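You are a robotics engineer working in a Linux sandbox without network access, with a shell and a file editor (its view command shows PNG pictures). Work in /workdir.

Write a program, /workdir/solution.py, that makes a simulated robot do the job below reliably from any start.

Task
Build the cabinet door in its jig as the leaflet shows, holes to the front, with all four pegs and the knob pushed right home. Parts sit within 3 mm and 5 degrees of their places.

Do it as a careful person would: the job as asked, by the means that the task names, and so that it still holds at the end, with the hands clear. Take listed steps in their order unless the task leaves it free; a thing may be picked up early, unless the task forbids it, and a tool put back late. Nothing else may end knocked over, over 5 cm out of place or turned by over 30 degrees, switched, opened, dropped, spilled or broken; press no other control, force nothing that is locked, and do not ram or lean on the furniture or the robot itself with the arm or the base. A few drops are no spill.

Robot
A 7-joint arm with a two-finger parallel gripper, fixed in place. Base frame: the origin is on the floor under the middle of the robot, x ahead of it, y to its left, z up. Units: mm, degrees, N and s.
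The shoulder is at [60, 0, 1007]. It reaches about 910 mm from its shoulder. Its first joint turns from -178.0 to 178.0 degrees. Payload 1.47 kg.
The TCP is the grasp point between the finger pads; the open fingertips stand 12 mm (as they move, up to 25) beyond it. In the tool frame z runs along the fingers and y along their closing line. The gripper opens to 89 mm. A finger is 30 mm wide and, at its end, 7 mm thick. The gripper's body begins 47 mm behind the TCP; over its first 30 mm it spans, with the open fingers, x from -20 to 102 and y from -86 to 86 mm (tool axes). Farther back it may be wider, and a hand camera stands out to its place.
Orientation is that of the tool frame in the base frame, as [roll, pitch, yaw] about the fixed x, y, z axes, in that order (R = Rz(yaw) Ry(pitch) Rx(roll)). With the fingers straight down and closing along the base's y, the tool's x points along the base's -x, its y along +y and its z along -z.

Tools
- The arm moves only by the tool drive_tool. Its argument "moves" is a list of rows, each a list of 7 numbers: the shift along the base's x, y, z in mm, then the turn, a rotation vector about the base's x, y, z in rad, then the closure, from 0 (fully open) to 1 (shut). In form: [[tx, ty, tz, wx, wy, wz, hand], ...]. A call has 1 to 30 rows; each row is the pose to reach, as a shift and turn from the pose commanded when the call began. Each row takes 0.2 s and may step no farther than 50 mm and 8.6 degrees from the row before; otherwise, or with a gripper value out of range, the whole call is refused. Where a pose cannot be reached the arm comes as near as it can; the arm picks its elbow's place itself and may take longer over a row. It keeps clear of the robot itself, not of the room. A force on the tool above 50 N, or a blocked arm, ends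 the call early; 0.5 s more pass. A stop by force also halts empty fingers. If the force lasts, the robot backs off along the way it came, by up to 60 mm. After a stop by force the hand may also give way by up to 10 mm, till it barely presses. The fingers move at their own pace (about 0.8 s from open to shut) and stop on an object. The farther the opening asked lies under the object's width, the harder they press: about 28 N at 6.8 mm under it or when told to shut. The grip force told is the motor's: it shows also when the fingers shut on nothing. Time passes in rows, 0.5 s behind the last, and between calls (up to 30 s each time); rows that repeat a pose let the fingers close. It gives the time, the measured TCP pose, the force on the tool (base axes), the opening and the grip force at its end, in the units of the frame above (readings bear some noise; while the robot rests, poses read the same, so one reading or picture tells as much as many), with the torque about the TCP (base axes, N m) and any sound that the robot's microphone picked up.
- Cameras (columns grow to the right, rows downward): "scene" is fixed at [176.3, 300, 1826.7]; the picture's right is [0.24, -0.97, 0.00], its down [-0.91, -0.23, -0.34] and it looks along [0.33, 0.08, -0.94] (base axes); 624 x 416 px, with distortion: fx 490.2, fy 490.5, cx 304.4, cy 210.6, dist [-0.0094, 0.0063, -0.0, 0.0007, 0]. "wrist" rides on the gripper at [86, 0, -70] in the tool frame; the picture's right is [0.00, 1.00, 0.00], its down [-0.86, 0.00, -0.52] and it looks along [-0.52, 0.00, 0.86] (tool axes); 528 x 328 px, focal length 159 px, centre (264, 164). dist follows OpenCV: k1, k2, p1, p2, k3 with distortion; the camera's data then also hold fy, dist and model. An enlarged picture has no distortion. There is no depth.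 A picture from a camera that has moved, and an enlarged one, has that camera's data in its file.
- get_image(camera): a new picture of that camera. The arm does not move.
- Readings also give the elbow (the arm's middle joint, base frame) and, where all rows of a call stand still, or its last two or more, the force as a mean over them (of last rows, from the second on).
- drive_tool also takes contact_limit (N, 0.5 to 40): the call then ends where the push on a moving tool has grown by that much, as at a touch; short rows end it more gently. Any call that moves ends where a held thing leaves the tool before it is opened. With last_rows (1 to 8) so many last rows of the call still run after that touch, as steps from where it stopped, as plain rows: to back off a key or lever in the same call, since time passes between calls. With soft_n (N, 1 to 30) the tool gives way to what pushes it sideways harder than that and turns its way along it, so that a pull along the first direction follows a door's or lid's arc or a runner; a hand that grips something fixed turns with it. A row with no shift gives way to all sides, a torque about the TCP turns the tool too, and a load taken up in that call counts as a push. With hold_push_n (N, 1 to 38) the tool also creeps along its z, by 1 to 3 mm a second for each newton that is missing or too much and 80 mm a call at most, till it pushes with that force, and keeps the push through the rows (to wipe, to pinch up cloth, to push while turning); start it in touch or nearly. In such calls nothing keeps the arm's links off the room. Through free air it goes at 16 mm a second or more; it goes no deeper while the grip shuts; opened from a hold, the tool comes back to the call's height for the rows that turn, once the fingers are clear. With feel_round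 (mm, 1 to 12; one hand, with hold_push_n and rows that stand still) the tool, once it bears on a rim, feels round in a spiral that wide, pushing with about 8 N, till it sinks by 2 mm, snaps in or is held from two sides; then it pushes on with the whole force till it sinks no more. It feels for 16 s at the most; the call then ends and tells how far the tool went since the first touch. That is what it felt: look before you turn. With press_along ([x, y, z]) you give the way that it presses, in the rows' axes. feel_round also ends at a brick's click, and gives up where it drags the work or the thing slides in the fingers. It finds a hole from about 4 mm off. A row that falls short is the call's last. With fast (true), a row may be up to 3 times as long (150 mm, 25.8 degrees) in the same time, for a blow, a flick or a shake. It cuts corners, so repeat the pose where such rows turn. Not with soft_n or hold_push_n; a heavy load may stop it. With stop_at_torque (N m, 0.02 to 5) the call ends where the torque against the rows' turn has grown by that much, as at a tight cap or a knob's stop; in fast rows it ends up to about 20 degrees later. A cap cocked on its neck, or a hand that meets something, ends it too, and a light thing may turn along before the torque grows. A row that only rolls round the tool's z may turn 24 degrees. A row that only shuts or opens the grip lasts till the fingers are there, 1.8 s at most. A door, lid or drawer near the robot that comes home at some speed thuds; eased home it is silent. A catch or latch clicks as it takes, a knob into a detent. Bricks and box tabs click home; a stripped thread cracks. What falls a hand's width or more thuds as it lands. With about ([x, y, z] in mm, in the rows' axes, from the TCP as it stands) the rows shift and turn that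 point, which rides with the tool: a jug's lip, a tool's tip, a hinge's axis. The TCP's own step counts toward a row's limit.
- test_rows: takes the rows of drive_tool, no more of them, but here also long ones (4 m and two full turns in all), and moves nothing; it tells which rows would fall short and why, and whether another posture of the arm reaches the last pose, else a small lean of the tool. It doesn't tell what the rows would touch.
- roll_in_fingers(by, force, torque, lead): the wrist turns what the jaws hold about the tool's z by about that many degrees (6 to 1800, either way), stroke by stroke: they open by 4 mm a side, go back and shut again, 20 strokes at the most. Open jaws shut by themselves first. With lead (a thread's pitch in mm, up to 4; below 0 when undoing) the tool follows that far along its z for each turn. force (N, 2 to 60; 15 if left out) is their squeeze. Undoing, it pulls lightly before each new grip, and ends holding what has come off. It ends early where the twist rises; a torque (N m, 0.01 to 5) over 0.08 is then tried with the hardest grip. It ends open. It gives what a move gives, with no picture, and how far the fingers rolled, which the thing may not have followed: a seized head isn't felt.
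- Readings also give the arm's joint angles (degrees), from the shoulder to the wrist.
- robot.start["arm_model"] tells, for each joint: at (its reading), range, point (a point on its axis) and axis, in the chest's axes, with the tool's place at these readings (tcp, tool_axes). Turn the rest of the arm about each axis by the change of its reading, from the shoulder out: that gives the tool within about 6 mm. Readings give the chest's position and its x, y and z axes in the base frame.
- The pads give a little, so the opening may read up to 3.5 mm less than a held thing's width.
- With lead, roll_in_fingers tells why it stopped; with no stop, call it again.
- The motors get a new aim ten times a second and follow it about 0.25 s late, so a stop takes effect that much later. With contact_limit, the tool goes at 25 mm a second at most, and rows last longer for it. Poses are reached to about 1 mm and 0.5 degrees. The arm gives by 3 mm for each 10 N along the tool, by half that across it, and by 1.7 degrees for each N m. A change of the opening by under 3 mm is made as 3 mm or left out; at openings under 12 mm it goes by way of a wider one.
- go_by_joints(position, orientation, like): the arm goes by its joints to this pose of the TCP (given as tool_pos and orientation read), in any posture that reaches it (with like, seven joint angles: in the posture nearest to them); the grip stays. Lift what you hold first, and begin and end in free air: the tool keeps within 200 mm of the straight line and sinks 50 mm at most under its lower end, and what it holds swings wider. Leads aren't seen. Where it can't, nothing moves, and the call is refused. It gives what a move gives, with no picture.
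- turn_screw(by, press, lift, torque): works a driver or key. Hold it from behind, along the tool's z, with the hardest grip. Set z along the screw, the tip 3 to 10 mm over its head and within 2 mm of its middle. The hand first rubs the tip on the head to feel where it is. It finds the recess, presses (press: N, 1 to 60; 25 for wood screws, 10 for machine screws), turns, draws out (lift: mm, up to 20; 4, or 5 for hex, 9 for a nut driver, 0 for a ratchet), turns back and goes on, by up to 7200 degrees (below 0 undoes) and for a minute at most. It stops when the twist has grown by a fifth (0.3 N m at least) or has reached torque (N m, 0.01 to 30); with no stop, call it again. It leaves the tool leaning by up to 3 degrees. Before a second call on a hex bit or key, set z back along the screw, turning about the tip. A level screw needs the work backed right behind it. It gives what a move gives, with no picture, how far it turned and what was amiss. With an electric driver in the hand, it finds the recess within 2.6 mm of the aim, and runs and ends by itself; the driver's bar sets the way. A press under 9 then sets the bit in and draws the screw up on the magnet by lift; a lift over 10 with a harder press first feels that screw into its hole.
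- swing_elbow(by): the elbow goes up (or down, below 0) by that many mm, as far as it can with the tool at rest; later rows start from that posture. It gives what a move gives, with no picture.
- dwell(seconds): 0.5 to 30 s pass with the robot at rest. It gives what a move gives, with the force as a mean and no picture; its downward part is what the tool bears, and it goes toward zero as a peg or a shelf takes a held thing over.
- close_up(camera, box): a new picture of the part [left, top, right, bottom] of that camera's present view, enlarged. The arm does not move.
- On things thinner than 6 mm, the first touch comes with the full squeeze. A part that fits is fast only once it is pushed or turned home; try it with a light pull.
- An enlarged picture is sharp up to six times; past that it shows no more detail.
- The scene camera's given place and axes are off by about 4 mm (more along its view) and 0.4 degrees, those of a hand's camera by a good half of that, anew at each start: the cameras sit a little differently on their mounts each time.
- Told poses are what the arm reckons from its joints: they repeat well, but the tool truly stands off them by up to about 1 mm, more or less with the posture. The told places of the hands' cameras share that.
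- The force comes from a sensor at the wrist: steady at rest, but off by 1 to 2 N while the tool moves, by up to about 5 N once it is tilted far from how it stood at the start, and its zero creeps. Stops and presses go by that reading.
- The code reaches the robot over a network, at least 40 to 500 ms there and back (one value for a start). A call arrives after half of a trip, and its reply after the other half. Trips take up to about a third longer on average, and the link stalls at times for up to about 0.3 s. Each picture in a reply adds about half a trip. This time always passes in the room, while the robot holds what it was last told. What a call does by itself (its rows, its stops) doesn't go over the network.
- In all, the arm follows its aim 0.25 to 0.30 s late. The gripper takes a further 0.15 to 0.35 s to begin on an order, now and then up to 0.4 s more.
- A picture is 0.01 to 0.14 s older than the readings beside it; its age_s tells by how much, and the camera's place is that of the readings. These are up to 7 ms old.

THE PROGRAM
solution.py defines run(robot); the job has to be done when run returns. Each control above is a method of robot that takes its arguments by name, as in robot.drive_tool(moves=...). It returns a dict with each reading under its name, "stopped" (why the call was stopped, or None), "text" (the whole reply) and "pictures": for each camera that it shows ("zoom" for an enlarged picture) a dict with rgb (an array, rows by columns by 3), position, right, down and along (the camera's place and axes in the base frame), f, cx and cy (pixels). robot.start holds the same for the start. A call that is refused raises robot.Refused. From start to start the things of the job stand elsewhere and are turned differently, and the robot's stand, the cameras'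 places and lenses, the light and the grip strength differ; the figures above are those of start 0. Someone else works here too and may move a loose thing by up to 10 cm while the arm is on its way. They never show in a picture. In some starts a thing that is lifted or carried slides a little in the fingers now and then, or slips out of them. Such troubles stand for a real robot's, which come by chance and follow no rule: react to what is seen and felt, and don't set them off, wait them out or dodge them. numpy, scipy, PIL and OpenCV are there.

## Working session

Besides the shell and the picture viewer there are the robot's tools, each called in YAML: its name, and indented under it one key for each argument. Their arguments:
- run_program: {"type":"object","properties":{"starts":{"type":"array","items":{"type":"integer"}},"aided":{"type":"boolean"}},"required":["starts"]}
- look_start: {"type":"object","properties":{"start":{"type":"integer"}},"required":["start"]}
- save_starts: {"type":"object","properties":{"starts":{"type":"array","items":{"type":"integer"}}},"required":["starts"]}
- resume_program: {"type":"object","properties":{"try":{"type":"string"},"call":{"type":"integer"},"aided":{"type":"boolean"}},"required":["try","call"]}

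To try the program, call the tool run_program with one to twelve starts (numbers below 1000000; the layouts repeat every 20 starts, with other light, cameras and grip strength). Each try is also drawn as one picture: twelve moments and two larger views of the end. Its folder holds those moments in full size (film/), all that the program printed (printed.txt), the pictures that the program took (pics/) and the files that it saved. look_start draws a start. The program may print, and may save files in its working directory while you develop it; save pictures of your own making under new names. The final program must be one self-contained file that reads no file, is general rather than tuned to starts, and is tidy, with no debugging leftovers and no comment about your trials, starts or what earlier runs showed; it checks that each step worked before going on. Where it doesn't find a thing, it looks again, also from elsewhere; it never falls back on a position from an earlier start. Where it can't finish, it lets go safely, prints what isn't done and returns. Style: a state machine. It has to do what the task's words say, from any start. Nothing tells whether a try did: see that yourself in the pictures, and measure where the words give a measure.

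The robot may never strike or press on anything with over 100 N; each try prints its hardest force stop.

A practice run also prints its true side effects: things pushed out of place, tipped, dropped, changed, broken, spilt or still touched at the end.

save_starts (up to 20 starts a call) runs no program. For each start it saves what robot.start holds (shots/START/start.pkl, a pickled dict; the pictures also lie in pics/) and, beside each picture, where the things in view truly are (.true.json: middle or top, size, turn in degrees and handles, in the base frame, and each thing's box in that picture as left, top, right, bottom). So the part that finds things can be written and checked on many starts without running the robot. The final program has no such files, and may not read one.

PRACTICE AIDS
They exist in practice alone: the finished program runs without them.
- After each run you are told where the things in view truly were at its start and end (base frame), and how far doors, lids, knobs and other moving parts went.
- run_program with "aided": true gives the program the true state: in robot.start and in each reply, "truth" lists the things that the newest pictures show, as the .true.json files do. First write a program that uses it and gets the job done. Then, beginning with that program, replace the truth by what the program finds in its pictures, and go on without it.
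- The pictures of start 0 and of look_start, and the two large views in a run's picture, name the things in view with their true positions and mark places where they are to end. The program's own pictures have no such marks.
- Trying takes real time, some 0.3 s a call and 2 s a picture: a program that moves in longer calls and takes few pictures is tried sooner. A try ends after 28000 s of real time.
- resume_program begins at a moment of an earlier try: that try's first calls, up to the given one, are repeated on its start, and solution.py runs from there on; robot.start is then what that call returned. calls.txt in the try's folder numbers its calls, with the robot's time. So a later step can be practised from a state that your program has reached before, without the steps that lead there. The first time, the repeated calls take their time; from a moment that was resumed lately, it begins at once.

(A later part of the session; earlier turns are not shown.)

run_program:
  starts: [480,481,482,483,484,485,486,487,488]

```text
start 480: the program ran to its end; ended at 735 s after 436 calls; force stops 0; side effects: none; picture: runs/062_start480/film.png
truly, at the start (base frame, mm): hinge stile middle [404.0, 416.0, 762.0], turned -43.0 degrees; knob stile middle [344.0, 390.0, 762.0], turned -48.0 degrees; end rail middle [212.0, 559.0, 829.0], turned -45.0 degrees; middle rail middle [269.0, 615.0, 829.0], turned -45.0 degrees; end rail middle [325.0, 672.0, 829.0], turned 135.0 degrees; door panel middle [636.0, 269.0, 808.0], turned -45.0 degrees; door panel middle [686.0, 318.0, 808.0], turned -45.0 degrees; square peg middle [527.0, 244.0, 766.0], turned -45.0 degrees; square peg middle [550.0, 215.0, 766.0], turned -43.0 degrees; square peg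 middle [583.0, 187.0, 766.0], turned -45.0 degrees; square peg middle [607.0, 159.0, 766.0], turned -42.0 degrees; wooden knob middle [649.0, 122.0, 772.0], turned -45.0 degrees
truly, at the end (base frame, mm): hinge stile middle [484.0, 484.0, 802.0], turned -45.0 degrees; knob stile middle [484.0, 485.0, 957.0], turned -45.0 degrees; end rail middle [394.0, 575.0, 880.0], turned -45.0 degrees; middle rail middle [484.0, 484.0, 880.0], turned -45.0 degrees; end rail middle [574.0, 395.0, 880.0], turned 135.0 degrees; door panel middle [439.0, 529.0, 879.0], turned -45.0 degrees; door panel middle [528.0, 440.0, 879.0], turned -45.0 degrees; square peg middle [386.0, 567.0, 950.0], turned -45.0 degrees; square peg middle [386.0, 567.0, 810.0], turned -45.0 degrees; square peg middle [567.0, 387.0, 950.0], turned -45.0 degrees; square peg middle [566.0, 387.0, 810.0], turned -45.0 degrees; wooden knob middle [520.0, 423.0, 961.0], turned 135.0 degrees
The door is built.

start 481: the program ran to its end; ended at 728 s after 453 calls; force stops 0; side effects: none; picture: runs/062_start481/film.png
truly, at the start (base frame, mm): hinge stile middle [439.0, 243.0, 762.0], turned -46.0 degrees; knob stile middle [407.0, 179.0, 762.0], turned -46.0 degrees; end rail middle [247.0, 382.0, 829.0], turned -45.0 degrees; middle rail middle [304.0, 438.0, 829.0], turned -45.0 degrees; end rail middle [361.0, 495.0, 829.0], turned 135.0 degrees; door panel middle [672.0, 92.0, 808.0], turned -45.0 degrees; door panel middle [721.0, 141.0, 808.0], turned -45.0 degrees; square peg middle [561.0, 69.0, 766.0], turned -40.0 degrees; square peg middle [590.0, 39.0, 766.0], turned -45.0 degrees; square peg middle [619.0, 11.0, 766.0], turned -45.0 degrees; square peg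 middle [647.0, -18.0, 766.0], turned -45.0 degrees; wooden knob middle [738.0, -82.0, 760.0], turned -42.0 degrees
truly, at the end (base frame, mm): hinge stile middle [519.0, 307.0, 802.0], turned -45.0 degrees; knob stile middle [519.0, 307.0, 957.0], turned -45.0 degrees; end rail middle [429.0, 397.0, 880.0], turned -45.0 degrees; middle rail middle [519.0, 307.0, 880.0], turned -45.0 degrees; end rail middle [609.0, 217.0, 880.0], turned 135.0 degrees; door panel middle [475.0, 352.0, 879.0], turned -45.0 degrees; door panel middle [564.0, 262.0, 879.0], turned -45.0 degrees; square peg middle [602.0, 210.0, 810.0], turned -45.0 degrees; square peg middle [421.0, 390.0, 810.0], turned -45.0 degrees; square peg middle [601.0, 209.0, 950.0], turned -45.0 degrees; square peg middle [421.0, 390.0, 950.0], turned -45.0 degrees; wooden knob middle [555.0, 245.0, 961.0], turned -45.0 degrees
The door is built.

start 482: the program ran to its end; ended at 719 s after 445 calls; force stops 0; side effects: none; picture: runs/062_start482/film.png
truly, at the start (base frame, mm): hinge stile middle [379.0, 268.0, 762.0], turned -47.0 degrees; knob stile middle [296.0, 252.0, 762.0], turned -46.0 degrees; end rail middle [141.0, 417.0, 829.0], turned -45.0 degrees; middle rail middle [198.0, 474.0, 829.0], turned -45.0 degrees; end rail middle [254.0, 530.0, 829.0], turned 135.0 degrees; door panel middle [566.0, 127.0, 808.0], turned -45.0 degrees; door panel middle [615.0, 177.0, 808.0], turned -45.0 degrees; square peg middle [462.0, 100.0, 766.0], turned -52.0 degrees; square peg middle [489.0, 69.0, 766.0], turned -40.0 degrees; square peg middle [517.0, 37.0, 766.0], turned -40.0 degrees; square peg middle [541.0, 23.0, 766.0], turned -47.0 degrees; wooden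 knob middle [614.0, -63.0, 760.0], turned -64.0 degrees
truly, at the end (base frame, mm): hinge stile middle [413.0, 343.0, 802.0], turned -45.0 degrees; knob stile middle [413.0, 343.0, 957.0], turned -45.0 degrees; end rail middle [323.0, 433.0, 880.0], turned -45.0 degrees; middle rail middle [413.0, 343.0, 880.0], turned -45.0 degrees; end rail middle [504.0, 253.0, 880.0], turned 135.0 degrees; door panel middle [368.0, 387.0, 879.0], turned -45.0 degrees; door panel middle [458.0, 298.0, 879.0], turned -45.0 degrees; square peg middle [496.0, 245.0, 950.0], turned -45.0 degrees; square peg middle [496.0, 245.0, 810.0], turned -45.0 degrees; square peg middle [316.0, 425.0, 810.0], turned -45.0 degrees; square peg middle [316.0, 425.0, 950.0], turned -45.0 degrees; wooden knob middle [450.0, 281.0, 961.0], turned -45.0 degrees
The door is built.

start 483: the program ran to its end; ended at 696 s after 426 calls; force stops 0; side effects: none; picture: runs/062_start483/film.png
truly, at the start (base frame, mm): hinge stile middle [433.0, 281.0, 762.0], turned -42.0 degrees; knob stile middle [371.0, 244.0, 762.0], turned -45.0 degrees; end rail middle [212.0, 417.0, 829.0], turned -45.0 degrees; middle rail middle [269.0, 474.0, 829.0], turned -45.0 degrees; end rail middle [325.0, 530.0, 829.0], turned 135.0 degrees; door panel middle [636.0, 127.0, 808.0], turned -45.0 degrees; door panel middle [686.0, 177.0, 808.0], turned -45.0 degrees; square peg middle [526.0, 104.0, 766.0], turned -39.0 degrees; square peg middle [566.0, 61.0, 766.0], turned -46.0 degrees; square peg middle [583.0, 46.0, 766.0], turned -45.0 degrees; square peg middle [612.0, 18.0, 766.0], turned -45.0 degrees; wooden knob middle [649.0, -20.0, 772.0], turned -45.0 degrees
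truly, at the end (base frame, mm): hinge stile middle [484.0, 343.0, 802.0], turned -45.0 degrees; knob stile middle [485.0, 343.0, 957.0], turned -45.0 degrees; end rail middle [394.0, 433.0, 880.0], turned -45.0 degrees; middle rail middle [484.0, 343.0, 880.0], turned -45.0 degrees; end rail middle [575.0, 252.0, 880.0], turned 135.0 degrees; door panel middle [439.0, 388.0, 879.0], turned -45.0 degrees; door panel middle [529.0, 298.0, 879.0], turned -45.0 degrees; square peg middle [567.0, 245.0, 810.0], turned -45.0 degrees; square peg middle [387.0, 425.0, 950.0], turned -45.0 degrees; square peg middle [568.0, 245.0, 950.0], turned -45.0 degrees; square peg middle [387.0, 425.0, 810.0], turned -45.0 degrees; wooden knob middle [521.0, 280.0, 961.0], turned -45.0 degrees
The door is built.

start 484: the program ran to its end; ended at 671 s after 414 calls; force stops 0; side effects: none; picture: runs/062_start484/film.png
truly, at the start (base frame, mm): hinge stile middle [505.0, 274.0, 762.0], turned -40.0 degrees; knob stile middle [440.0, 229.0, 762.0], turned -44.0 degrees; end rail middle [283.0, 417.0, 829.0], turned -45.0 degrees; middle rail middle [339.0, 474.0, 829.0], turned -45.0 degrees; end rail middle [396.0, 530.0, 829.0], turned 135.0 degrees; door panel middle [707.0, 127.0, 808.0], turned -45.0 degrees; door panel middle [757.0, 177.0, 808.0], turned -45.0 degrees; square peg middle [604.0, 103.0, 766.0], turned -47.0 degrees; square peg middle [634.0, 72.0, 766.0], turned -46.0 degrees; square peg middle [659.0, 43.0, 766.0], turned -48.0 degrees; square peg middle [681.0, 12.0, 766.0], turned -44.0 degrees; wooden knob middle [720.0, -20.0, 772.0], turned -45.0 degrees
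truly, at the end (base frame, mm): hinge stile middle [554.0, 343.0, 802.0], turned -45.0 degrees; knob stile middle [555.0, 343.0, 957.0], turned -45.0 degrees; end rail middle [465.0, 433.0, 880.0], turned -45.0 degrees; middle rail middle [555.0, 343.0, 880.0], turned -45.0 degrees; end rail middle [645.0, 253.0, 880.0], turned 135.0 degrees; door panel middle [510.0, 387.0, 879.0], turned -45.0 degrees; door panel middle [600.0, 298.0, 879.0], turned -45.0 degrees; square peg middle [638.0, 245.0, 950.0], turned -45.0 degrees; square peg middle [457.0, 425.0, 950.0], turned -45.0 degrees; square peg middle [637.0, 245.0, 810.0], turned -45.0 degrees; square peg middle [456.0, 426.0, 810.0], turned -45.0 degrees; wooden knob middle [592.0, 281.0, 961.0], turned 135.0 degrees
The door is built.

start 485: the program ran to its end; ended at 879 s after 453 calls; force stops 0; side effects: none; picture: runs/062_start485/film.png
truly, at the start (base frame, mm): hinge stile middle [355.0, 280.0, 762.0], turned -51.0 degrees; knob stile middle [304.0, 226.0, 762.0], turned -44.0 degrees; end rail middle [141.0, 417.0, 829.0], turned -45.0 degrees; middle rail middle [198.0, 474.0, 829.0], turned -45.0 degrees; end rail middle [254.0, 530.0, 829.0], turned 135.0 degrees; door panel middle [566.0, 127.0, 808.0], turned -45.0 degrees; door panel middle [615.0, 177.0, 808.0], turned -45.0 degrees; square peg middle [456.0, 103.0, 766.0], turned -45.0 degrees; square peg middle [489.0, 69.0, 766.0], turned -47.0 degrees; square peg middle [510.0, 46.0, 766.0], turned -46.0 degrees; square peg middle [549.0, 14.0, 766.0], turned -43.0 degrees; wooden knob middle [612.0, -81.0, 751.0], turned 140.0 degrees
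truly, at the end (base frame, mm): hinge stile middle [413.0, 343.0, 802.0], turned -45.0 degrees; knob stile middle [413.0, 344.0, 957.0], turned -45.0 degrees; end rail middle [323.0, 433.0, 880.0], turned -45.0 degrees; middle rail middle [413.0, 343.0, 880.0], turned -45.0 degrees; end rail middle [503.0, 253.0, 880.0], turned 135.0 degrees; door panel middle [367.0, 389.0, 879.0], turned -45.0 degrees; door panel middle [458.0, 298.0, 879.0], turned -45.0 degrees; square peg middle [496.0, 245.0, 810.0], turned -45.0 degrees; square peg middle [315.0, 427.0, 950.0], turned -45.0 degrees; square peg middle [315.0, 426.0, 810.0], turned -44.0 degrees; square peg middle [496.0, 246.0, 950.0], turned -45.0 degrees; wooden knob middle [450.0, 281.0, 961.0], turned -45.0 degrees
The door is built.

start 486: the program ran to its end; ended at 838 s after 438 calls; force stops 0; side effects: none; picture: runs/062_start486/film.png
truly, at the start (base frame, mm): hinge stile middle [328.0, 322.0, 762.0], turned -43.0 degrees; knob stile middle [258.0, 271.0, 762.0], turned -58.0 degrees; end rail middle [106.0, 453.0, 829.0], turned -45.0 degrees; middle rail middle [163.0, 509.0, 829.0], turned -45.0 degrees; end rail middle [219.0, 566.0, 829.0], turned 135.0 degrees; door panel middle [530.0, 163.0, 808.0], turned -45.0 degrees; door panel middle [580.0, 212.0, 808.0], turned -45.0 degrees; square peg middle [428.0, 136.0, 766.0], turned -53.0 degrees; square peg middle [452.0, 104.0, 766.0], turned -44.0 degrees; square peg middle [488.0, 75.0, 766.0], turned -44.0 degrees; square peg middle [506.0, 53.0, 766.0], turned -45.0 degrees; wooden knob middle [538.0, -22.0, 751.0], turned -176.0 degrees
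truly, at the end (base frame, mm): hinge stile middle [378.0, 378.0, 802.0], turned -45.0 degrees; knob stile middle [377.0, 378.0, 958.0], turned -45.0 degrees; end rail middle [287.0, 469.0, 880.0], turned -45.0 degrees; middle rail middle [377.0, 378.0, 880.0], turned -45.0 degrees; end rail middle [467.0, 288.0, 880.0], turned 135.0 degrees; door panel middle [332.0, 424.0, 879.0], turned -45.0 degrees; door panel middle [422.0, 334.0, 879.0], turned -45.0 degrees; square peg middle [460.0, 280.0, 950.0], turned -45.0 degrees; square peg middle [280.0, 461.0, 810.0], turned -45.0 degrees; square peg middle [280.0, 461.0, 950.0], turned -45.0 degrees; square peg middle [459.0, 280.0, 810.0], turned -45.0 degrees; wooden knob middle [414.0, 316.0, 961.0], turned 136.0 degrees
The door is built.

start 487: the program ran to its end; ended at 856 s after 414 calls; force stops 0; side effects: none; picture: runs/062_start487/film.png
truly, at the start (base frame, mm): hinge stile middle [414.0, 295.0, 762.0], turned -43.0 degrees; knob stile middle [356.0, 277.0, 762.0], turned -42.0 degrees; end rail middle [177.0, 453.0, 829.0], turned -45.0 degrees; middle rail middle [233.0, 509.0, 829.0], turned -45.0 degrees; end rail middle [290.0, 566.0, 829.0], turned 135.0 degrees; door panel middle [601.0, 163.0, 808.0], turned -45.0 degrees; door panel middle [650.0, 212.0, 808.0], turned -45.0 degrees; square peg middle [501.0, 129.0, 766.0], turned -41.0 degrees; square peg middle [521.0, 108.0, 766.0], turned -41.0 degrees; square peg middle [548.0, 81.0, 766.0], turned -45.0 degrees; square peg middle [576.0, 53.0, 766.0], turned -45.0 degrees; wooden knob middle [680.0, -44.0, 751.0], turned 29.0 degrees
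truly, at the end (base frame, mm): hinge stile middle [448.0, 378.0, 802.0], turned -45.0 degrees; knob stile middle [448.0, 379.0, 957.0], turned -45.0 degrees; end rail middle [358.0, 469.0, 880.0], turned -45.0 degrees; middle rail middle [448.0, 379.0, 880.0], turned -45.0 degrees; end rail middle [539.0, 288.0, 880.0], turned 135.0 degrees; door panel middle [403.0, 423.0, 879.0], turned -45.0 degrees; door panel middle [493.0, 333.0, 879.0], turned -45.0 degrees; square peg middle [532.0, 281.0, 950.0], turned -45.0 degrees; square peg middle [350.0, 461.0, 950.0], turned -45.0 degrees; square peg middle [531.0, 280.0, 810.0], turned -45.0 degrees; square peg middle [351.0, 461.0, 810.0], turned -45.0 degrees; wooden knob middle [485.0, 316.0, 961.0], turned 135.0 degrees
The door is built.

start 488: the program ran to its end; ended at 708 s after 415 calls; force stops 0; side effects: none; picture: runs/062_start488/film.png
truly, at the start (base frame, mm): hinge stile middle [380.0, 312.0, 762.0], turned -53.0 degrees; knob stile middle [320.0, 278.0, 762.0], turned -42.0 degrees; end rail middle [177.0, 453.0, 829.0], turned -45.0 degrees; middle rail middle [233.0, 509.0, 829.0], turned -45.0 degrees; end rail middle [290.0, 566.0, 829.0], turned 135.0 degrees; door panel middle [601.0, 163.0, 808.0], turned -45.0 degrees; door panel middle [650.0, 212.0, 808.0], turned -45.0 degrees; square peg middle [489.0, 145.0, 766.0], turned -46.0 degrees; square peg middle [508.0, 124.0, 766.0], turned -49.0 degrees; square peg middle [541.0, 91.0, 766.0], turned -41.0 degrees; square peg middle [576.0, 53.0, 766.0], turned -45.0 degrees; wooden knob middle [614.0, 16.0, 772.0], turned -45.0 degrees
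truly, at the end (base frame, mm): hinge stile middle [449.0, 378.0, 802.0], turned -45.0 degrees; knob stile middle [449.0, 379.0, 957.0], turned -45.0 degrees; end rail middle [359.0, 468.0, 880.0], turned -45.0 degrees; middle rail middle [449.0, 378.0, 880.0], turned -45.0 degrees; end rail middle [539.0, 288.0, 880.0], turned 135.0 degrees; door panel middle [404.0, 423.0, 879.0], turned -45.0 degrees; door panel middle [494.0, 333.0, 879.0], turned -45.0 degrees; square peg middle [531.0, 281.0, 950.0], turned -45.0 degrees; square peg middle [351.0, 461.0, 950.0], turned -45.0 degrees; square peg middle [532.0, 280.0, 810.0], turned -45.0 degrees; square peg middle [351.0, 461.0, 810.0], turned -45.0 degrees; wooden knob middle [485.0, 316.0, 961.0], turned -45.0 degrees
The door is built.
```

```bash
cd /workdir; cmp solution.py v/solution_062.py
```

```text
(no output)
```

run_program:
  starts: [489,490,491,492,493,494,495,496,497]

```text
start 489: the program ran to its end; ended at 868 s after 493 calls; force stops 0; side effects: none; picture: runs/063_start489/film.png
truly, at the start (base frame, mm): hinge stile middle [388.0, 302.0, 762.0], turned -46.0 degrees; knob stile middle [394.0, 234.0, 762.0], turned -45.0 degrees; end rail middle [212.0, 417.0, 829.0], turned -45.0 degrees; middle rail middle [269.0, 474.0, 829.0], turned -45.0 degrees; end rail middle [325.0, 530.0, 829.0], turned 135.0 degrees; door panel middle [636.0, 127.0, 808.0], turned -45.0 degrees; door panel middle [686.0, 177.0, 808.0], turned -45.0 degrees; square peg middle [525.0, 110.0, 766.0], turned -67.0 degrees; square peg middle [559.0, 65.0, 766.0], turned -48.0 degrees; square peg middle [591.0, 39.0, 766.0], turned -41.0 degrees; square peg middle [612.0,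 18.0, 766.0], turned -45.0 degrees; wooden knob middle [688.0, -80.0, 751.0], turned 138.0 degrees
truly, at the end (base frame, mm): hinge stile middle [484.0, 343.0, 802.0], turned -45.0 degrees; knob stile middle [484.0, 343.0, 957.0], turned -45.0 degrees; end rail middle [394.0, 433.0, 880.0], turned -45.0 degrees; middle rail middle [484.0, 343.0, 880.0], turned -45.0 degrees; end rail middle [575.0, 252.0, 880.0], turned 135.0 degrees; door panel middle [438.0, 388.0, 879.0], turned -45.0 degrees; door panel middle [529.0, 297.0, 879.0], turned -45.0 degrees; square peg middle [567.0, 245.0, 810.0], turned -45.0 degrees; square peg middle [386.0, 426.0, 810.0], turned -45.0 degrees; square peg middle [386.0, 425.0, 950.0], turned -45.0 degrees; square peg middle [567.0, 245.0, 950.0], turned -133.0 degrees; wooden knob middle [521.0, 281.0, 961.0], turned 135.0 degrees
carry: the part has left the fingers
carry: the part has left the fingers
The door is built.

start 490: the program ran to its end; ended at 654 s after 426 calls; force stops 0; side effects: none; picture: runs/063_start490/film.png
truly, at the start (base frame, mm): hinge stile middle [519.0, 43.0, 762.0], turned -90.0 degrees; knob stile middle [422.0, 65.0, 762.0], turned -92.0 degrees; end rail middle [445.0, 295.0, 829.0], turned -90.0 degrees; middle rail middle [525.0, 295.0, 829.0], turned -90.0 degrees; end rail middle [605.0, 295.0, 829.0], turned 90.0 degrees; door panel middle [540.0, -210.0, 808.0], turned -90.0 degrees; door panel middle [610.0, -210.0, 808.0], turned -90.0 degrees; square peg middle [444.0, -139.0, 766.0], turned -90.0 degrees; square peg middle [447.0, -174.0, 766.0], turned -94.0 degrees; square peg middle [444.0, -211.0, 766.0], turned -99.0 degrees; square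 peg middle [441.0, -281.0, 766.0], turned -91.0 degrees; wooden knob middle [440.0, -394.0, 751.0], turned 8.0 degrees
truly, at the end (base frame, mm): hinge stile middle [585.0, 50.0, 802.0], turned -90.0 degrees; knob stile middle [585.0, 50.0, 957.0], turned -90.0 degrees; end rail middle [585.0, 177.0, 880.0], turned -90.0 degrees; middle rail middle [585.0, 50.0, 880.0], turned -90.0 degrees; end rail middle [585.0, -78.0, 880.0], turned 90.0 degrees; door panel middle [584.0, 113.0, 879.0], turned -90.0 degrees; door panel middle [584.0, -14.0, 879.0], turned -90.0 degrees; square peg middle [574.0, -77.0, 810.0], turned -90.0 degrees; square peg middle [574.0, 178.0, 950.0], turned -90.0 degrees; square peg middle [574.0, 178.0, 810.0], turned -90.0 degrees; square peg middle [574.0, -78.0, 950.0], turned -90.0 degrees; wooden knob middle [567.0, -20.0, 961.0], turned -90.0 degrees
The door is built.

start 491: the program ran to its end; ended at 656 s after 418 calls; force stops 0; side effects: none; picture: runs/063_start491/film.png
truly, at the start (base frame, mm): hinge stile middle [375.0, 238.0, 762.0], turned -45.0 degrees; knob stile middle [305.0, 213.0, 762.0], turned -43.0 degrees; end rail middle [177.0, 382.0, 829.0], turned -45.0 degrees; middle rail middle [233.0, 438.0, 829.0], turned -45.0 degrees; end rail middle [290.0, 495.0, 829.0], turned 135.0 degrees; door panel middle [601.0, 92.0, 808.0], turned -45.0 degrees; door panel middle [651.0, 142.0, 808.0], turned -45.0 degrees; square peg middle [491.0, 67.0, 766.0], turned -45.0 degrees; square peg middle [518.0, 43.0, 766.0], turned -54.0 degrees; square peg middle [556.0, 4.0, 766.0], turned -55.0 degrees; square peg middle [576.0, -18.0, 766.0], turned -45.0 degrees; wooden knob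 middle [664.0, -106.0, 751.0], turned 59.0 degrees
truly, at the end (base frame, mm): hinge stile middle [449.0, 307.0, 802.0], turned -45.0 degrees; knob stile middle [449.0, 307.0, 957.0], turned -45.0 degrees; end rail middle [359.0, 397.0, 880.0], turned -45.0 degrees; middle rail middle [449.0, 307.0, 880.0], turned -45.0 degrees; end rail middle [539.0, 217.0, 880.0], turned 135.0 degrees; door panel middle [404.0, 352.0, 879.0], turned -45.0 degrees; door panel middle [494.0, 262.0, 879.0], turned -45.0 degrees; square peg middle [531.0, 210.0, 810.0], turned -45.0 degrees; square peg middle [532.0, 209.0, 950.0], turned -45.0 degrees; square peg middle [352.0, 390.0, 950.0], turned -45.0 degrees; square peg middle [351.0, 390.0, 810.0], turned -45.0 degrees; wooden knob middle [486.0, 245.0, 961.0], turned -45.0 degrees
The door is built.

start 492: the program ran to its end; ended at 952 s after 486 calls; force stops 0; side effects: none; picture: runs/063_start492/film.png
truly, at the start (base frame, mm): hinge stile middle [531.0, 331.0, 762.0], turned -41.0 degrees; knob stile middle [463.0, 247.0, 762.0], turned -48.0 degrees; end rail middle [318.0, 453.0, 829.0], turned -45.0 degrees; middle rail middle [375.0, 509.0, 829.0], turned -45.0 degrees; end rail middle [431.0, 566.0, 829.0], turned 135.0 degrees; door panel middle [742.0, 163.0, 808.0], turned -45.0 degrees; door panel middle [792.0, 212.0, 808.0], turned -45.0 degrees; square peg middle [630.0, 138.0, 766.0], turned -48.0 degrees; square peg middle [661.0, 110.0, 766.0], turned -45.0 degrees; square peg middle [692.0, 77.0, 766.0], turned -51.0 degrees; square peg middle [720.0, 53.0, 766.0], turned -44.0 degrees; wooden knob middle [818.0, -41.0, 751.0], turned 37.0 degrees
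truly, at the end (base frame, mm): hinge stile middle [590.0, 378.0, 802.0], turned -45.0 degrees; knob stile middle [591.0, 378.0, 957.0], turned -45.0 degrees; end rail middle [500.0, 468.0, 880.0], turned -45.0 degrees; middle rail middle [590.0, 378.0, 880.0], turned -45.0 degrees; end rail middle [681.0, 288.0, 880.0], turned 135.0 degrees; door panel middle [546.0, 422.0, 879.0], turned -45.0 degrees; door panel middle [635.0, 333.0, 879.0], turned -45.0 degrees; square peg middle [492.0, 461.0, 810.0], turned -45.0 degrees; square peg middle [673.0, 280.0, 810.0], turned -45.0 degrees; square peg middle [493.0, 461.0, 950.0], turned -45.0 degrees; square peg middle [674.0, 280.0, 950.0], turned -45.0 degrees; wooden knob middle [627.0, 316.0, 961.0], turned 139.0 degrees
carry: the part has left the fingers
carry: the part has left the fingers
The door is built.

start 493: the program ran to its end; ended at 1130 s after 590 calls; force stops 0; side effects: none; picture: runs/063_start493/film.png
truly, at the start (base frame, mm): hinge stile middle [343.0, 344.0, 762.0], turned -43.0 degrees; knob stile middle [278.0, 289.0, 762.0], turned -50.0 degrees; end rail middle [141.0, 488.0, 829.0], turned -45.0 degrees; middle rail middle [198.0, 545.0, 829.0], turned -45.0 degrees; end rail middle [254.0, 601.0, 829.0], turned 135.0 degrees; door panel middle [566.0, 198.0, 808.0], turned -45.0 degrees; door panel middle [615.0, 248.0, 808.0], turned -45.0 degrees; square peg middle [451.0, 176.0, 766.0], turned -50.0 degrees; square peg middle [484.0, 145.0, 766.0], turned -45.0 degrees; square peg middle [507.0, 122.0, 766.0], turned -53.0 degrees; square peg middle [532.0, 103.0, 766.0], turned -47.0 degrees; wooden knob middle [612.0, -2.0, 751.0], turned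 -12.0 degrees; leaflet middle [793.0, 334.0, 873.0], turned -43.0 degrees
truly, at the end (base frame, mm): hinge stile middle [413.0, 414.0, 802.0], turned -45.0 degrees; knob stile middle [413.0, 414.0, 957.0], turned -45.0 degrees; end rail middle [323.0, 504.0, 880.0], turned -45.0 degrees; middle rail middle [413.0, 414.0, 880.0], turned -45.0 degrees; end rail middle [503.0, 324.0, 880.0], turned 135.0 degrees; door panel middle [367.0, 459.0, 879.0], turned -45.0 degrees; door panel middle [457.0, 369.0, 879.0], turned -45.0 degrees; square peg middle [496.0, 317.0, 950.0], turned 135.0 degrees; square peg middle [315.0, 496.0, 810.0], turned -44.0 degrees; square peg middle [496.0, 316.0, 810.0], turned -45.0 degrees; square peg middle [315.0, 497.0, 950.0], turned -45.0 degrees; wooden knob middle [450.0, 352.0, 961.0], turned 135.0 degrees
carry: the part has left the fingers
carry: the part has left the fingers
The door is built.

start 494: the program ran to its end; ended at 744 s after 456 calls; force stops 0; side effects: none; picture: runs/063_start494/film.png
truly, at the start (base frame, mm): hinge stile middle [522.0, 332.0, 762.0], turned -40.0 degrees; knob stile middle [491.0, 266.0, 762.0], turned -42.0 degrees; end rail middle [318.0, 453.0, 829.0], turned -45.0 degrees; middle rail middle [375.0, 509.0, 829.0], turned -45.0 degrees; end rail middle [431.0, 566.0, 829.0], turned 135.0 degrees; door panel middle [742.0, 163.0, 808.0], turned -45.0 degrees; door panel middle [792.0, 212.0, 808.0], turned -45.0 degrees; square peg middle [633.0, 138.0, 766.0], turned -45.0 degrees; square peg middle [649.0, 116.0, 766.0], turned -45.0 degrees; square peg middle [689.0, 81.0, 766.0], turned -45.0 degrees; square peg middle [708.0, 61.0, 766.0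], turned -45.0 degrees; wooden knob middle [788.0, -9.0, 751.0], turned 180.0 degrees
truly, at the end (base frame, mm): hinge stile middle [590.0, 378.0, 802.0], turned -45.0 degrees; knob stile middle [590.0, 378.0, 957.0], turned -45.0 degrees; end rail middle [500.0, 468.0, 880.0], turned -45.0 degrees; middle rail middle [590.0, 378.0, 880.0], turned -45.0 degrees; end rail middle [681.0, 288.0, 880.0], turned 135.0 degrees; door panel middle [546.0, 422.0, 879.0], turned -45.0 degrees; door panel middle [635.0, 333.0, 879.0], turned -45.0 degrees; square peg middle [673.0, 280.0, 810.0], turned -45.0 degrees; square peg middle [492.0, 461.0, 810.0], turned -45.0 degrees; square peg middle [673.0, 281.0, 950.0], turned -45.0 degrees; square peg middle [492.0, 461.0, 950.0], turned -44.0 degrees; wooden knob middle [627.0, 316.0, 961.0], turned -46.0 degrees
The door is built.

start 495: the program ran to its end; ended at 803 s after 428 calls; force stops 0; side effects: none; picture: runs/063_start495/film.png
truly, at the start (base frame, mm): hinge stile middle [394.0, 250.0, 762.0], turned -49.0 degrees; knob stile middle [322.0, 188.0, 762.0], turned -43.0 degrees; end rail middle [177.0, 382.0, 829.0], turned -45.0 degrees; middle rail middle [233.0, 438.0, 829.0], turned -45.0 degrees; end rail middle [290.0, 495.0, 829.0], turned 135.0 degrees; door panel middle [601.0, 92.0, 808.0], turned -45.0 degrees; door panel middle [651.0, 142.0, 808.0], turned -45.0 degrees; square peg middle [487.0, 76.0, 766.0], turned -53.0 degrees; square peg middle [511.0, 45.0, 766.0], turned -40.0 degrees; square peg middle [542.0, 16.0, 766.0], turned -40.0 degrees; square peg middle [576.0, -18.0, 766.0], turned -45.0 degrees; wooden knob middle [614.0, -55.0, 772.0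], turned -45.0 degrees
truly, at the end (base frame, mm): hinge stile middle [449.0, 307.0, 802.0], turned -45.0 degrees; knob stile middle [449.0, 307.0, 957.0], turned -45.0 degrees; end rail middle [359.0, 398.0, 880.0], turned -45.0 degrees; middle rail middle [449.0, 307.0, 880.0], turned -45.0 degrees; end rail middle [539.0, 217.0, 880.0], turned 135.0 degrees; door panel middle [404.0, 352.0, 879.0], turned -45.0 degrees; door panel middle [494.0, 262.0, 879.0], turned -45.0 degrees; square peg middle [532.0, 209.0, 950.0], turned -45.0 degrees; square peg middle [351.0, 390.0, 810.0], turned -44.0 degrees; square peg middle [352.0, 390.0, 950.0], turned -44.0 degrees; square peg middle [532.0, 209.0, 810.0], turned -45.0 degrees; wooden knob middle [486.0, 245.0, 961.0], turned -45.0 degrees
The door is built.

start 496: the program ran to its end; ended at 910 s after 486 calls; force stops 0; side effects: none; picture: runs/063_start496/film.png
truly, at the start (base frame, mm): hinge stile middle [414.0, 409.0, 762.0], turned -48.0 degrees; knob stile middle [339.0, 366.0, 762.0], turned -47.0 degrees; end rail middle [212.0, 559.0, 829.0], turned -45.0 degrees; middle rail middle [269.0, 615.0, 829.0], turned -45.0 degrees; end rail middle [325.0, 672.0, 829.0], turned 135.0 degrees; door panel middle [636.0, 269.0, 808.0], turned -45.0 degrees; door panel middle [686.0, 318.0, 808.0], turned -45.0 degrees; square peg middle [519.0, 246.0, 766.0], turned -48.0 degrees; square peg middle [543.0, 225.0, 766.0], turned -46.0 degrees; square peg middle [576.0, 194.0, 766.0], turned -41.0 degrees; square peg middle [612.0, 159.0, 766.0], turned -45.0 degrees; wooden knob middle [683.0, 85.0, 751.0], turned -176.0 degrees
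truly, at the end (base frame, mm): hinge stile middle [484.0, 484.0, 802.0], turned -45.0 degrees; knob stile middle [483.0, 485.0, 957.0], turned -45.0 degrees; end rail middle [394.0, 575.0, 880.0], turned -45.0 degrees; middle rail middle [484.0, 485.0, 880.0], turned -45.0 degrees; end rail middle [574.0, 395.0, 880.0], turned 135.0 degrees; door panel middle [438.0, 530.0, 879.0], turned -45.0 degrees; door panel middle [529.0, 440.0, 879.0], turned -45.0 degrees; square peg middle [386.0, 567.0, 810.0], turned -45.0 degrees; square peg middle [567.0, 386.0, 810.0], turned -45.0 degrees; square peg middle [567.0, 387.0, 950.0], turned -45.0 degrees; square peg middle [386.0, 567.0, 950.0], turned -45.0 degrees; wooden knob middle [520.0, 423.0, 961.0], turned -45.0 degrees
carry: the part has left the fingers
fit: the right panel has slid too far in the fingers
The door is built.

start 497: the program ran to its end; ended at 850 s after 470 calls; force stops 0; side effects: none; picture: runs/063_start497/film.png
truly, at the start (base frame, mm): hinge stile middle [412.0, 447.0, 762.0], turned -50.0 degrees; knob stile middle [387.0, 373.0, 762.0], turned -52.0 degrees; end rail middle [212.0, 559.0, 829.0], turned -45.0 degrees; middle rail middle [269.0, 615.0, 829.0], turned -45.0 degrees; end rail middle [325.0, 672.0, 829.0], turned 135.0 degrees; door panel middle [636.0, 269.0, 808.0], turned -45.0 degrees; door panel middle [686.0, 318.0, 808.0], turned -45.0 degrees; square peg middle [530.0, 240.0, 766.0], turned -54.0 degrees; square peg middle [555.0, 216.0, 766.0], turned -45.0 degrees; square peg middle [583.0, 187.0, 766.0], turned -45.0 degrees; square peg middle [610.0, 160.0, 766.0], turned -60.0 degrees; wooden knob middle [660.0, 82.0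, 751.0], turned -2.0 degrees
truly, at the end (base frame, mm): hinge stile middle [484.0, 484.0, 802.0], turned -45.0 degrees; knob stile middle [484.0, 485.0, 957.0], turned -45.0 degrees; end rail middle [393.0, 575.0, 880.0], turned -45.0 degrees; middle rail middle [483.0, 485.0, 880.0], turned -45.0 degrees; end rail middle [574.0, 394.0, 880.0], turned 135.0 degrees; door panel middle [438.0, 530.0, 879.0], turned -45.0 degrees; door panel middle [529.0, 439.0, 879.0], turned -45.0 degrees; square peg middle [567.0, 386.0, 810.0], turned -46.0 degrees; square peg middle [386.0, 567.0, 810.0], turned -45.0 degrees; square peg middle [386.0, 567.0, 950.0], turned -45.0 degrees; square peg middle [567.0, 387.0, 950.0], turned -45.0 degrees; wooden knob middle [520.0, 422.0, 961.0], turned -45.0 degrees
The door is built.
```

View /workdir/runs/063_start493/film.png

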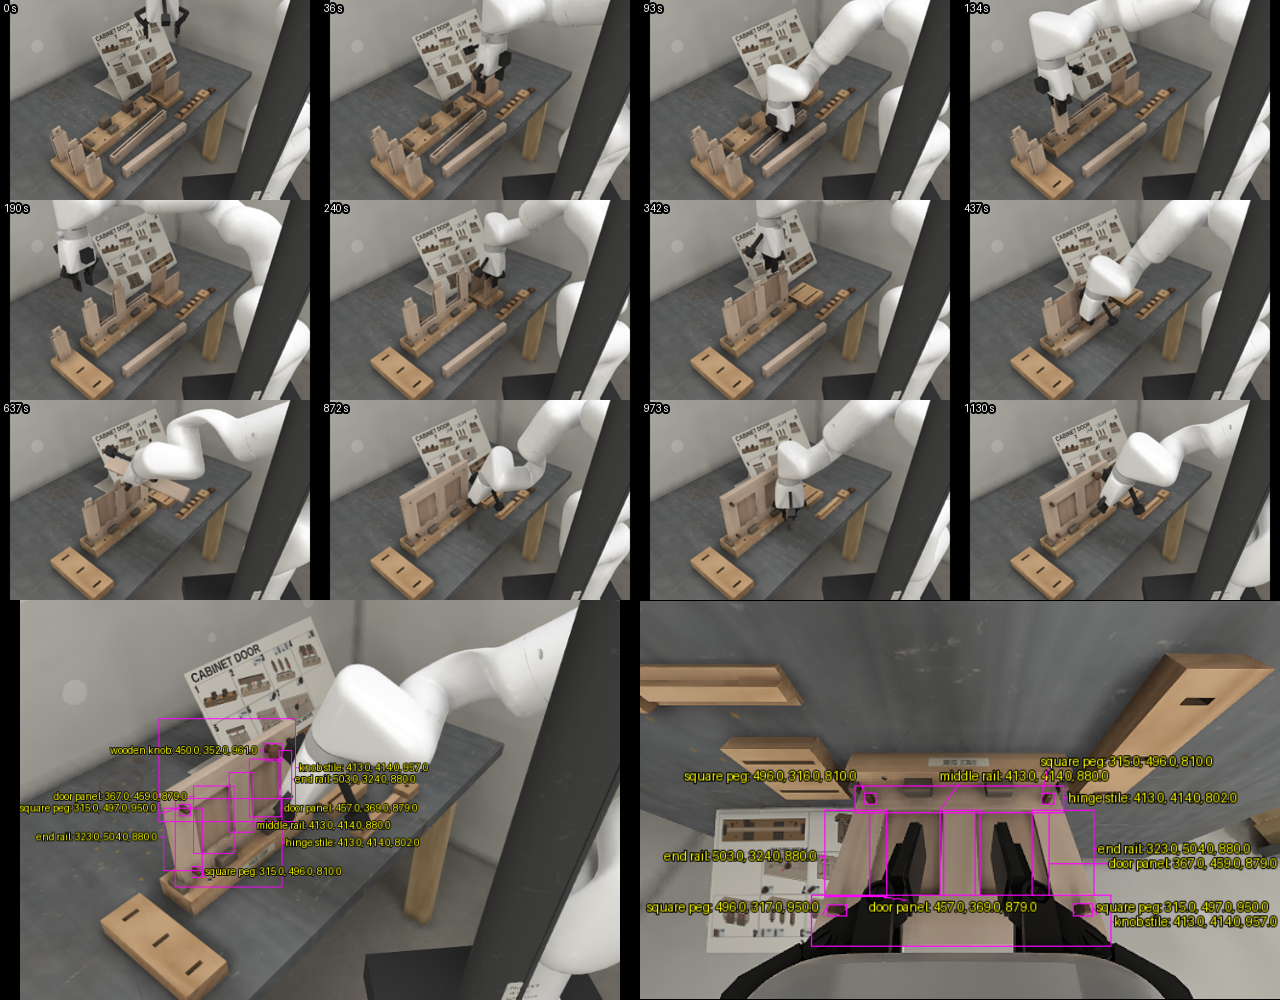

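```bash
cd /workdir; ls runs/063_start493/film; cat src/10_geom.py src/20_solids.py src/25_kit.py | sed -n 40,320p
```

```text
00_0s.png
01_36s.png
02_93s.png
03_134s.png
04_190s.png
05_240s.png
06_342s.png
07_437s.png
08_637s.png
09_872s.png
10_973s.png
11_1130s.png
    pose = shift(*six[:3])
    pose[:3, :3] = cv2.Rodrigues(np.radians(np.array(six[3:], float)))[0]
    return pose


def six_of(pose):
    return np.r_[pose[:3, 3], Rotation.from_matrix(pose[:3, :3]).as_rotvec(degrees=True)]


def inv(pose):
    back = np.eye(4)
    back[:3, :3] = pose[:3, :3].T
    back[:3, 3] = -pose[:3, :3].T @ pose[:3, 3]
    return back


def turned_like(pose):
    return shift(*-pose[:3, 3]) @ pose


def apply(pose, points):
    return np.asarray(points) @ pose[:3, :3].T + pose[:3, 3]


def frame(x, y, z, origin):
    pose = shift(*origin)
    pose[:3, :3] = Rotation.from_matrix(np.column_stack([x, y, z])).as_matrix()
    return pose


def unit(vector):
    return vector / np.maximum(np.linalg.norm(vector, axis=-1, keepdims=True), 1e-9)


def heading(vector):
    return np.degrees(np.arctan2(vector[1], vector[0]))


def apart(a, b):
    """How far two poses are from each other, in mm and in degrees."""
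    six = six_of(inv(a) @ b)
    return np.linalg.norm(six[:3]), np.linalg.norm(six[3:])


# ---------------------------------------------------------------------------
# Shapes: convex solids, and the edges that a camera sees of them
# ---------------------------------------------------------------------------

class Solid:
    """The convex hull of some corners."""

    def __init__(self, corners):
        hull = ConvexHull(corners)
        self.planes = np.unique(hull.equations.round(5), axis=0)
        edges, sides = [], []
        for face, others in enumerate(hull.neighbors):
            for k, other in enumerate(others):
                normals = hull.equations[[face, other], :3]
                if face < other and normals[0] @ normals[1] < 0.9999:
                    edges.append(hull.points[np.delete(hull.simplices[face], k)])
                    sides.append(normals)
        self.edges, self.sides = np.array(edges), np.array(sides)

    def distance(self, points):
        """About how far points lie outside; below zero inside."""
        return (points @ self.planes[:, :3].T + self.planes[:, 3]).max(axis=-1)

    def entry(self, eye, points):
        """The share of the way from an eye to each point that lies before the solid; 1 if it is not in the way."""
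        at_eye = self.planes[:, :3] @ eye + self.planes[:, 3] + 0.08
        at_end = points @ self.planes[:, :3].T + self.planes[:, 3] + 0.08
        crossing = at_eye / (at_eye - at_end + 1e-12)
        enter = np.where(at_eye > 0, np.where(at_end > 0, 2.0, crossing), 0.0).max(axis=1)
        leave = np.where((at_eye <= 0) & (at_end > 0), crossing, 1.0).min(axis=1)
        return np.where((enter > 0) & (enter < leave), enter, 1.0)


def box_corners(x, y, z):
    return np.array(list(itertools.product(x, y, z)), float)


def box(x, y, z):
    return Solid(box_corners(x, y, z))


def span(size, middle=0.0):
    return np.array([middle - size / 2, middle + size / 2])


def bevelled(x, y, z, inset, rise):
    """A box that is bevelled round its face at z[1]."""
    narrower = np.array([inset, -inset])
    brim = z[1] - np.sign(z[1] - z[0]) * rise
    return Solid(np.vstack([box_corners(x, y, [z[0], brim]),
                            box_corners(x + narrower, y + narrower, [z[1]])]))


def loop(points):
    return np.stack([points, np.roll(points, -1, axis=0)], axis=1)


def rectangle(x, y, z):
    return loop(box_corners(x, y, z)[[0, 1, 3, 2]])


def ring(radius, y, count=24):
    angles = np.arange(count) * 2 * np.pi / count
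    return np.column_stack([radius * np.cos(angles), np.full(count, y), radius * np.sin(angles)])


def spread_along(edges, counts):
    """So many points on each edge, and the edge's direction at each."""
    edge = np.repeat(np.arange(len(edges)), counts)
    share = (np.arange(len(edge)) - (np.cumsum(counts) - counts)[edge] + 0.5) / counts[edge]
    runs = edges[edge, 1] - edges[edge, 0]
    return edges[edge, 0] + share[:, None] * runs, unit(runs)


class Shape:
    """Solids, lines on their faces such as the rims of holes, and pockets in which other things may sit."""

    def __init__(self, solids, lines=(), wood=None, pockets=()):
        self.solids, self.lines, self.wood, self.pockets = solids, lines, wood, pockets
        self.edges = np.concatenate([solid.edges for solid in solids] + list(lines))
        self.sides = np.concatenate([solid.sides for solid in solids] + [0 * line for line in lines])
        self.crease = np.sum(self.sides[:, 0] * self.sides[:, 1], axis=1) < 0.94
        self.lengths = np.linalg.norm(self.edges[:, 1] - self.edges[:, 0], axis=1)
        self.corners = np.unique(self.edges.reshape(-1, 3), axis=0)
        self.low, self.high = self.corners.min(axis=0), self.corners.max(axis=0)
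        self.radius = np.linalg.norm(self.corners, axis=1).max()
        self.levers = np.radians(np.linalg.norm((self.high - self.low) * (1 - np.eye(3)), axis=1) / 2)  # mm a degree
        counts = (self.lengths / max(4, self.radius / 50)).astype(int)
        self.skin = np.vstack([self.corners, spread_along(self.edges, counts)[0],
                               *(solid.edges.mean(axis=(0, 1)) for solid in solids if not pockets)])

    def marks(self, spacing, eye):
        """Points on the edges that face an eye, and the edges' directions there."""
        facing = np.einsum('esk,ek->es', self.sides, eye - self.edges[:, 0]) >= 0
        shown = np.where(self.crease, facing.any(axis=1), facing[:, 0] != facing[:, 1])
        edges = self.edges[shown]
        lengths = np.linalg.norm(np.cross(edges[:, 1] - edges[:, 0], unit(edges.mean(axis=1) - eye)), axis=1)
        return spread_along(edges, np.maximum(1, np.round((lengths / spacing) ** 0.8)).astype(int))

    def distance(self, points, enough):
        """About how far the nearest of some points lies outside, up to `enough`."""
        near = points[np.all((points > self.low - enough) & (points < self.high + enough), axis=1)]
        if not len(near):
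            return enough
        distances = np.min([solid.distance(near) for solid in self.solids], axis=0)
        for pocket in self.pockets:
            distances = np.maximum(distances, -pocket.distance(near).clip(0))
        return min(enough, distances.min())


class Thing:
    """A shape at a pose."""

    def __init__(self, shape, pose):
        self.shape, self.pose = shape, pose

    @property
    def place(self):
        return self.pose[:3, 3]

    @property
    def corners(self):
        return apply(self.pose, self.shape.corners)

    def entry(self, eye, points):
        back = inv(self.pose)
        eye, points = apply(back, eye), apply(back, points)
        near = np.linalg.norm(np.cross(unit(points - eye), eye), axis=1) < self.shape.radius + 5
        shares = np.ones(len(points))
        if near.any():
            shares[near] = np.min([solid.entry(eye, points[near]) for solid in self.shape.solids], axis=0)
        return shares

    def clearance(self, others, enough):
        """About how far the nearest of other things is, up to `enough`; below zero if they overlap."""
        for other in others:
            distance = np.linalg.norm(other.place - self.place)
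            if enough > -3 and distance < self.shape.radius + other.shape.radius + enough:
                relative = inv(self.pose) @ other.pose
                enough = self.shape.distance(apply(relative, other.shape.skin), enough)
                enough = other.shape.distance(apply(inv(relative), self.shape.skin), enough)
        return enough


def joined(things, pose):
    """Several things as one, with its origin at a pose."""
    members = [(inv(pose) @ thing.pose, thing.shape) for thing in things]
    solids = [Solid(apply(at, solid.edges.reshape(-1, 3))) for at, shape in members for solid in shape.solids]
    return Thing(Shape(solids, [apply(at, line) for at, shape in members for line in shape.lines]), pose)


# ---------------------------------------------------------------------------
# The kit. Each part has the axes of the finished door: x to the right,
# y from the front to the back, z up. Fixtures have their origin on the bench.
# ---------------------------------------------------------------------------

BENCH_TOP = 740.0
RAIL_X = 127.5          # end rails and peg holes, from the middle of a stile
PANEL_X = RAIL_X / 2
HOLE_Z = 7.5            # peg holes, from the middle of a stile toward its groove
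KNOB_HOLE = np.array([70.0, 0.0, 4.5])
FACE = -9.5             # the door's front
DOOR_GIVE = 0.09        # how far the door leans back under a push, for each mm over the lower pegs
SIDES = (-1, 1)

# Kinds of wood: the ranges of their warmth and redness over those of the grey bench.
PLYWOOD = np.array([[24, 80], [-3, 20]])
PALE_WOOD = np.array([[14, 40], [2, 9.5]])
PANEL_WOOD = np.array([[21, 48], [5, 12]])
DARK_WOOD = np.array([[21, 75], [9, 24]])


def jig_shape():
    solids = [box(span(330), [-40, 45], [0, 40])]
    for side in SIDES:
        solids += [bevelled(span(40, 60 * side), span(18, -19), [40, 64], 2, 3),
                   bevelled(span(40, 60 * side), span(30, 25), [40, 80], 2, 3),
                   bevelled(span(14, 158 * side), span(40), [40, 56], 2, 3)]
    return Shape(solids, wood=PLYWOOD)


def stile_shape(groove_side, more_lines=()):
    holes = [rectangle(span(8.7, RAIL_X * side), [FACE], span(8.7, HOLE_Z * groove_side)) for side in SIDES]
    groove = rectangle(span(283), span(7), [22.5 * groove_side])
    return Shape([box(span(300), span(19), span(45))], [groove, *holes, *more_lines], PALE_WOOD,
                 [box(span(283), span(7), span(40, 12 * groove_side))])


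def rail_shape(groove_sides, holed):
    tenons = [bevelled(span(27), span(6), [55 * end, 83 * end], 1.5, 3) for end in SIDES]
    lines = []
    for side in groove_sides:
        lines.append(rectangle([22.5 * side], span(7), span(110))[::2])
        lines += [rectangle([22.5 * side, 14.5 * side], span(7), [55 * end])[1:] for end in SIDES]
    if holed:
        lines += [rectangle(span(9.3), [3 * side], span(9.3, 70 * end)) for side in SIDES for end in SIDES]
    return Shape([box(span(45), span(19), span(110)), *tenons], lines, PALE_WOOD)


def turned(*profile):
    return Solid(np.vstack([ring(radius, y) for radius, y in profile]))


JIG = jig_shape()
RAIL_RACK = Shape([box(span(80), span(220), [0, 34])], [], PLYWOOD,
                  [box(span(29), span(8, y), [5, 40]) for y in (-80, 0, 80)])
PANEL_RACK = Shape([box(span(120), span(120), [0, 26])], [], PLYWOOD,
                   [box(span(99), span(8, y), [5, 40]) for y in (-35, 35)])
TRAY = Shape([box(span(210), span(40), [0, 8]), box([-105, 45], span(16), [8, 22]), box([60, 105], span(40), [8, 24])],
             [loop(ring(5, 24, 12)[:, [0, 2, 1]] + 82.5 * X)], PLYWOOD, [box(span(10, 82.5), span(10), [10, 30])])
HINGE_STILE = stile_shape(1)
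KNOB_STILE = stile_shape(-1, [loop(ring(4.6, FACE, 12) + KNOB_HOLE)])
STILES = (HINGE_STILE, KNOB_STILE)
END_RAIL = rail_shape([1], holed=True)
MIDDLE_RAIL = rail_shape(SIDES, holed=False)
PANEL = Shape([Solid(np.vstack([box_corners(span(96.4), span(6), span(119)),
                                box_corners(span(93.4), span(3), span(125))]))], wood=PANEL_WOOD)
PEG = Shape([Solid(np.vstack([box_corners(span(8), span(30), span(8)),
                              box_corners(span(5.3), span(34), span(5.3))]))], wood=DARK_WOOD)
KNOB = Shape([turned((8.2, -20.5), (14, -16.5), (14, -7.5), (7.3, -3.5)), turned((7.3, -3.5), (7.3, 4.5)),
              turned((7.3, 4.5), (9, 8.5)), turned((4.25, 8.5), (4.25, 19.3), (3.2, 20.5))],
             wood=DARK_WOOD)

# The holes and grooves that tell a part's sides apart: (middle, outward direction, direction across).
HOLLOWS = {
    HINGE_STILE: [([x, FACE, HOLE_Z], -Y, X) for x in (-RAIL_X, RAIL_X)]
    + [([x, 0, 22.5], Z, Y) for x in (-RAIL_X, 0, RAIL_X)],
    KNOB_STILE: [([x, FACE, -HOLE_Z], -Y, X) for x in (-RAIL_X, RAIL_X)] + [(KNOB_HOLE + FACE * Y, -Y, X)]
    + [([x, 0, -22.5], -Z, Y) for x in (-RAIL_X, 0, RAIL_X)],
    END_RAIL: [([22.5, 0, z], X, Y) for z in (-30, 0, 30)]}
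```

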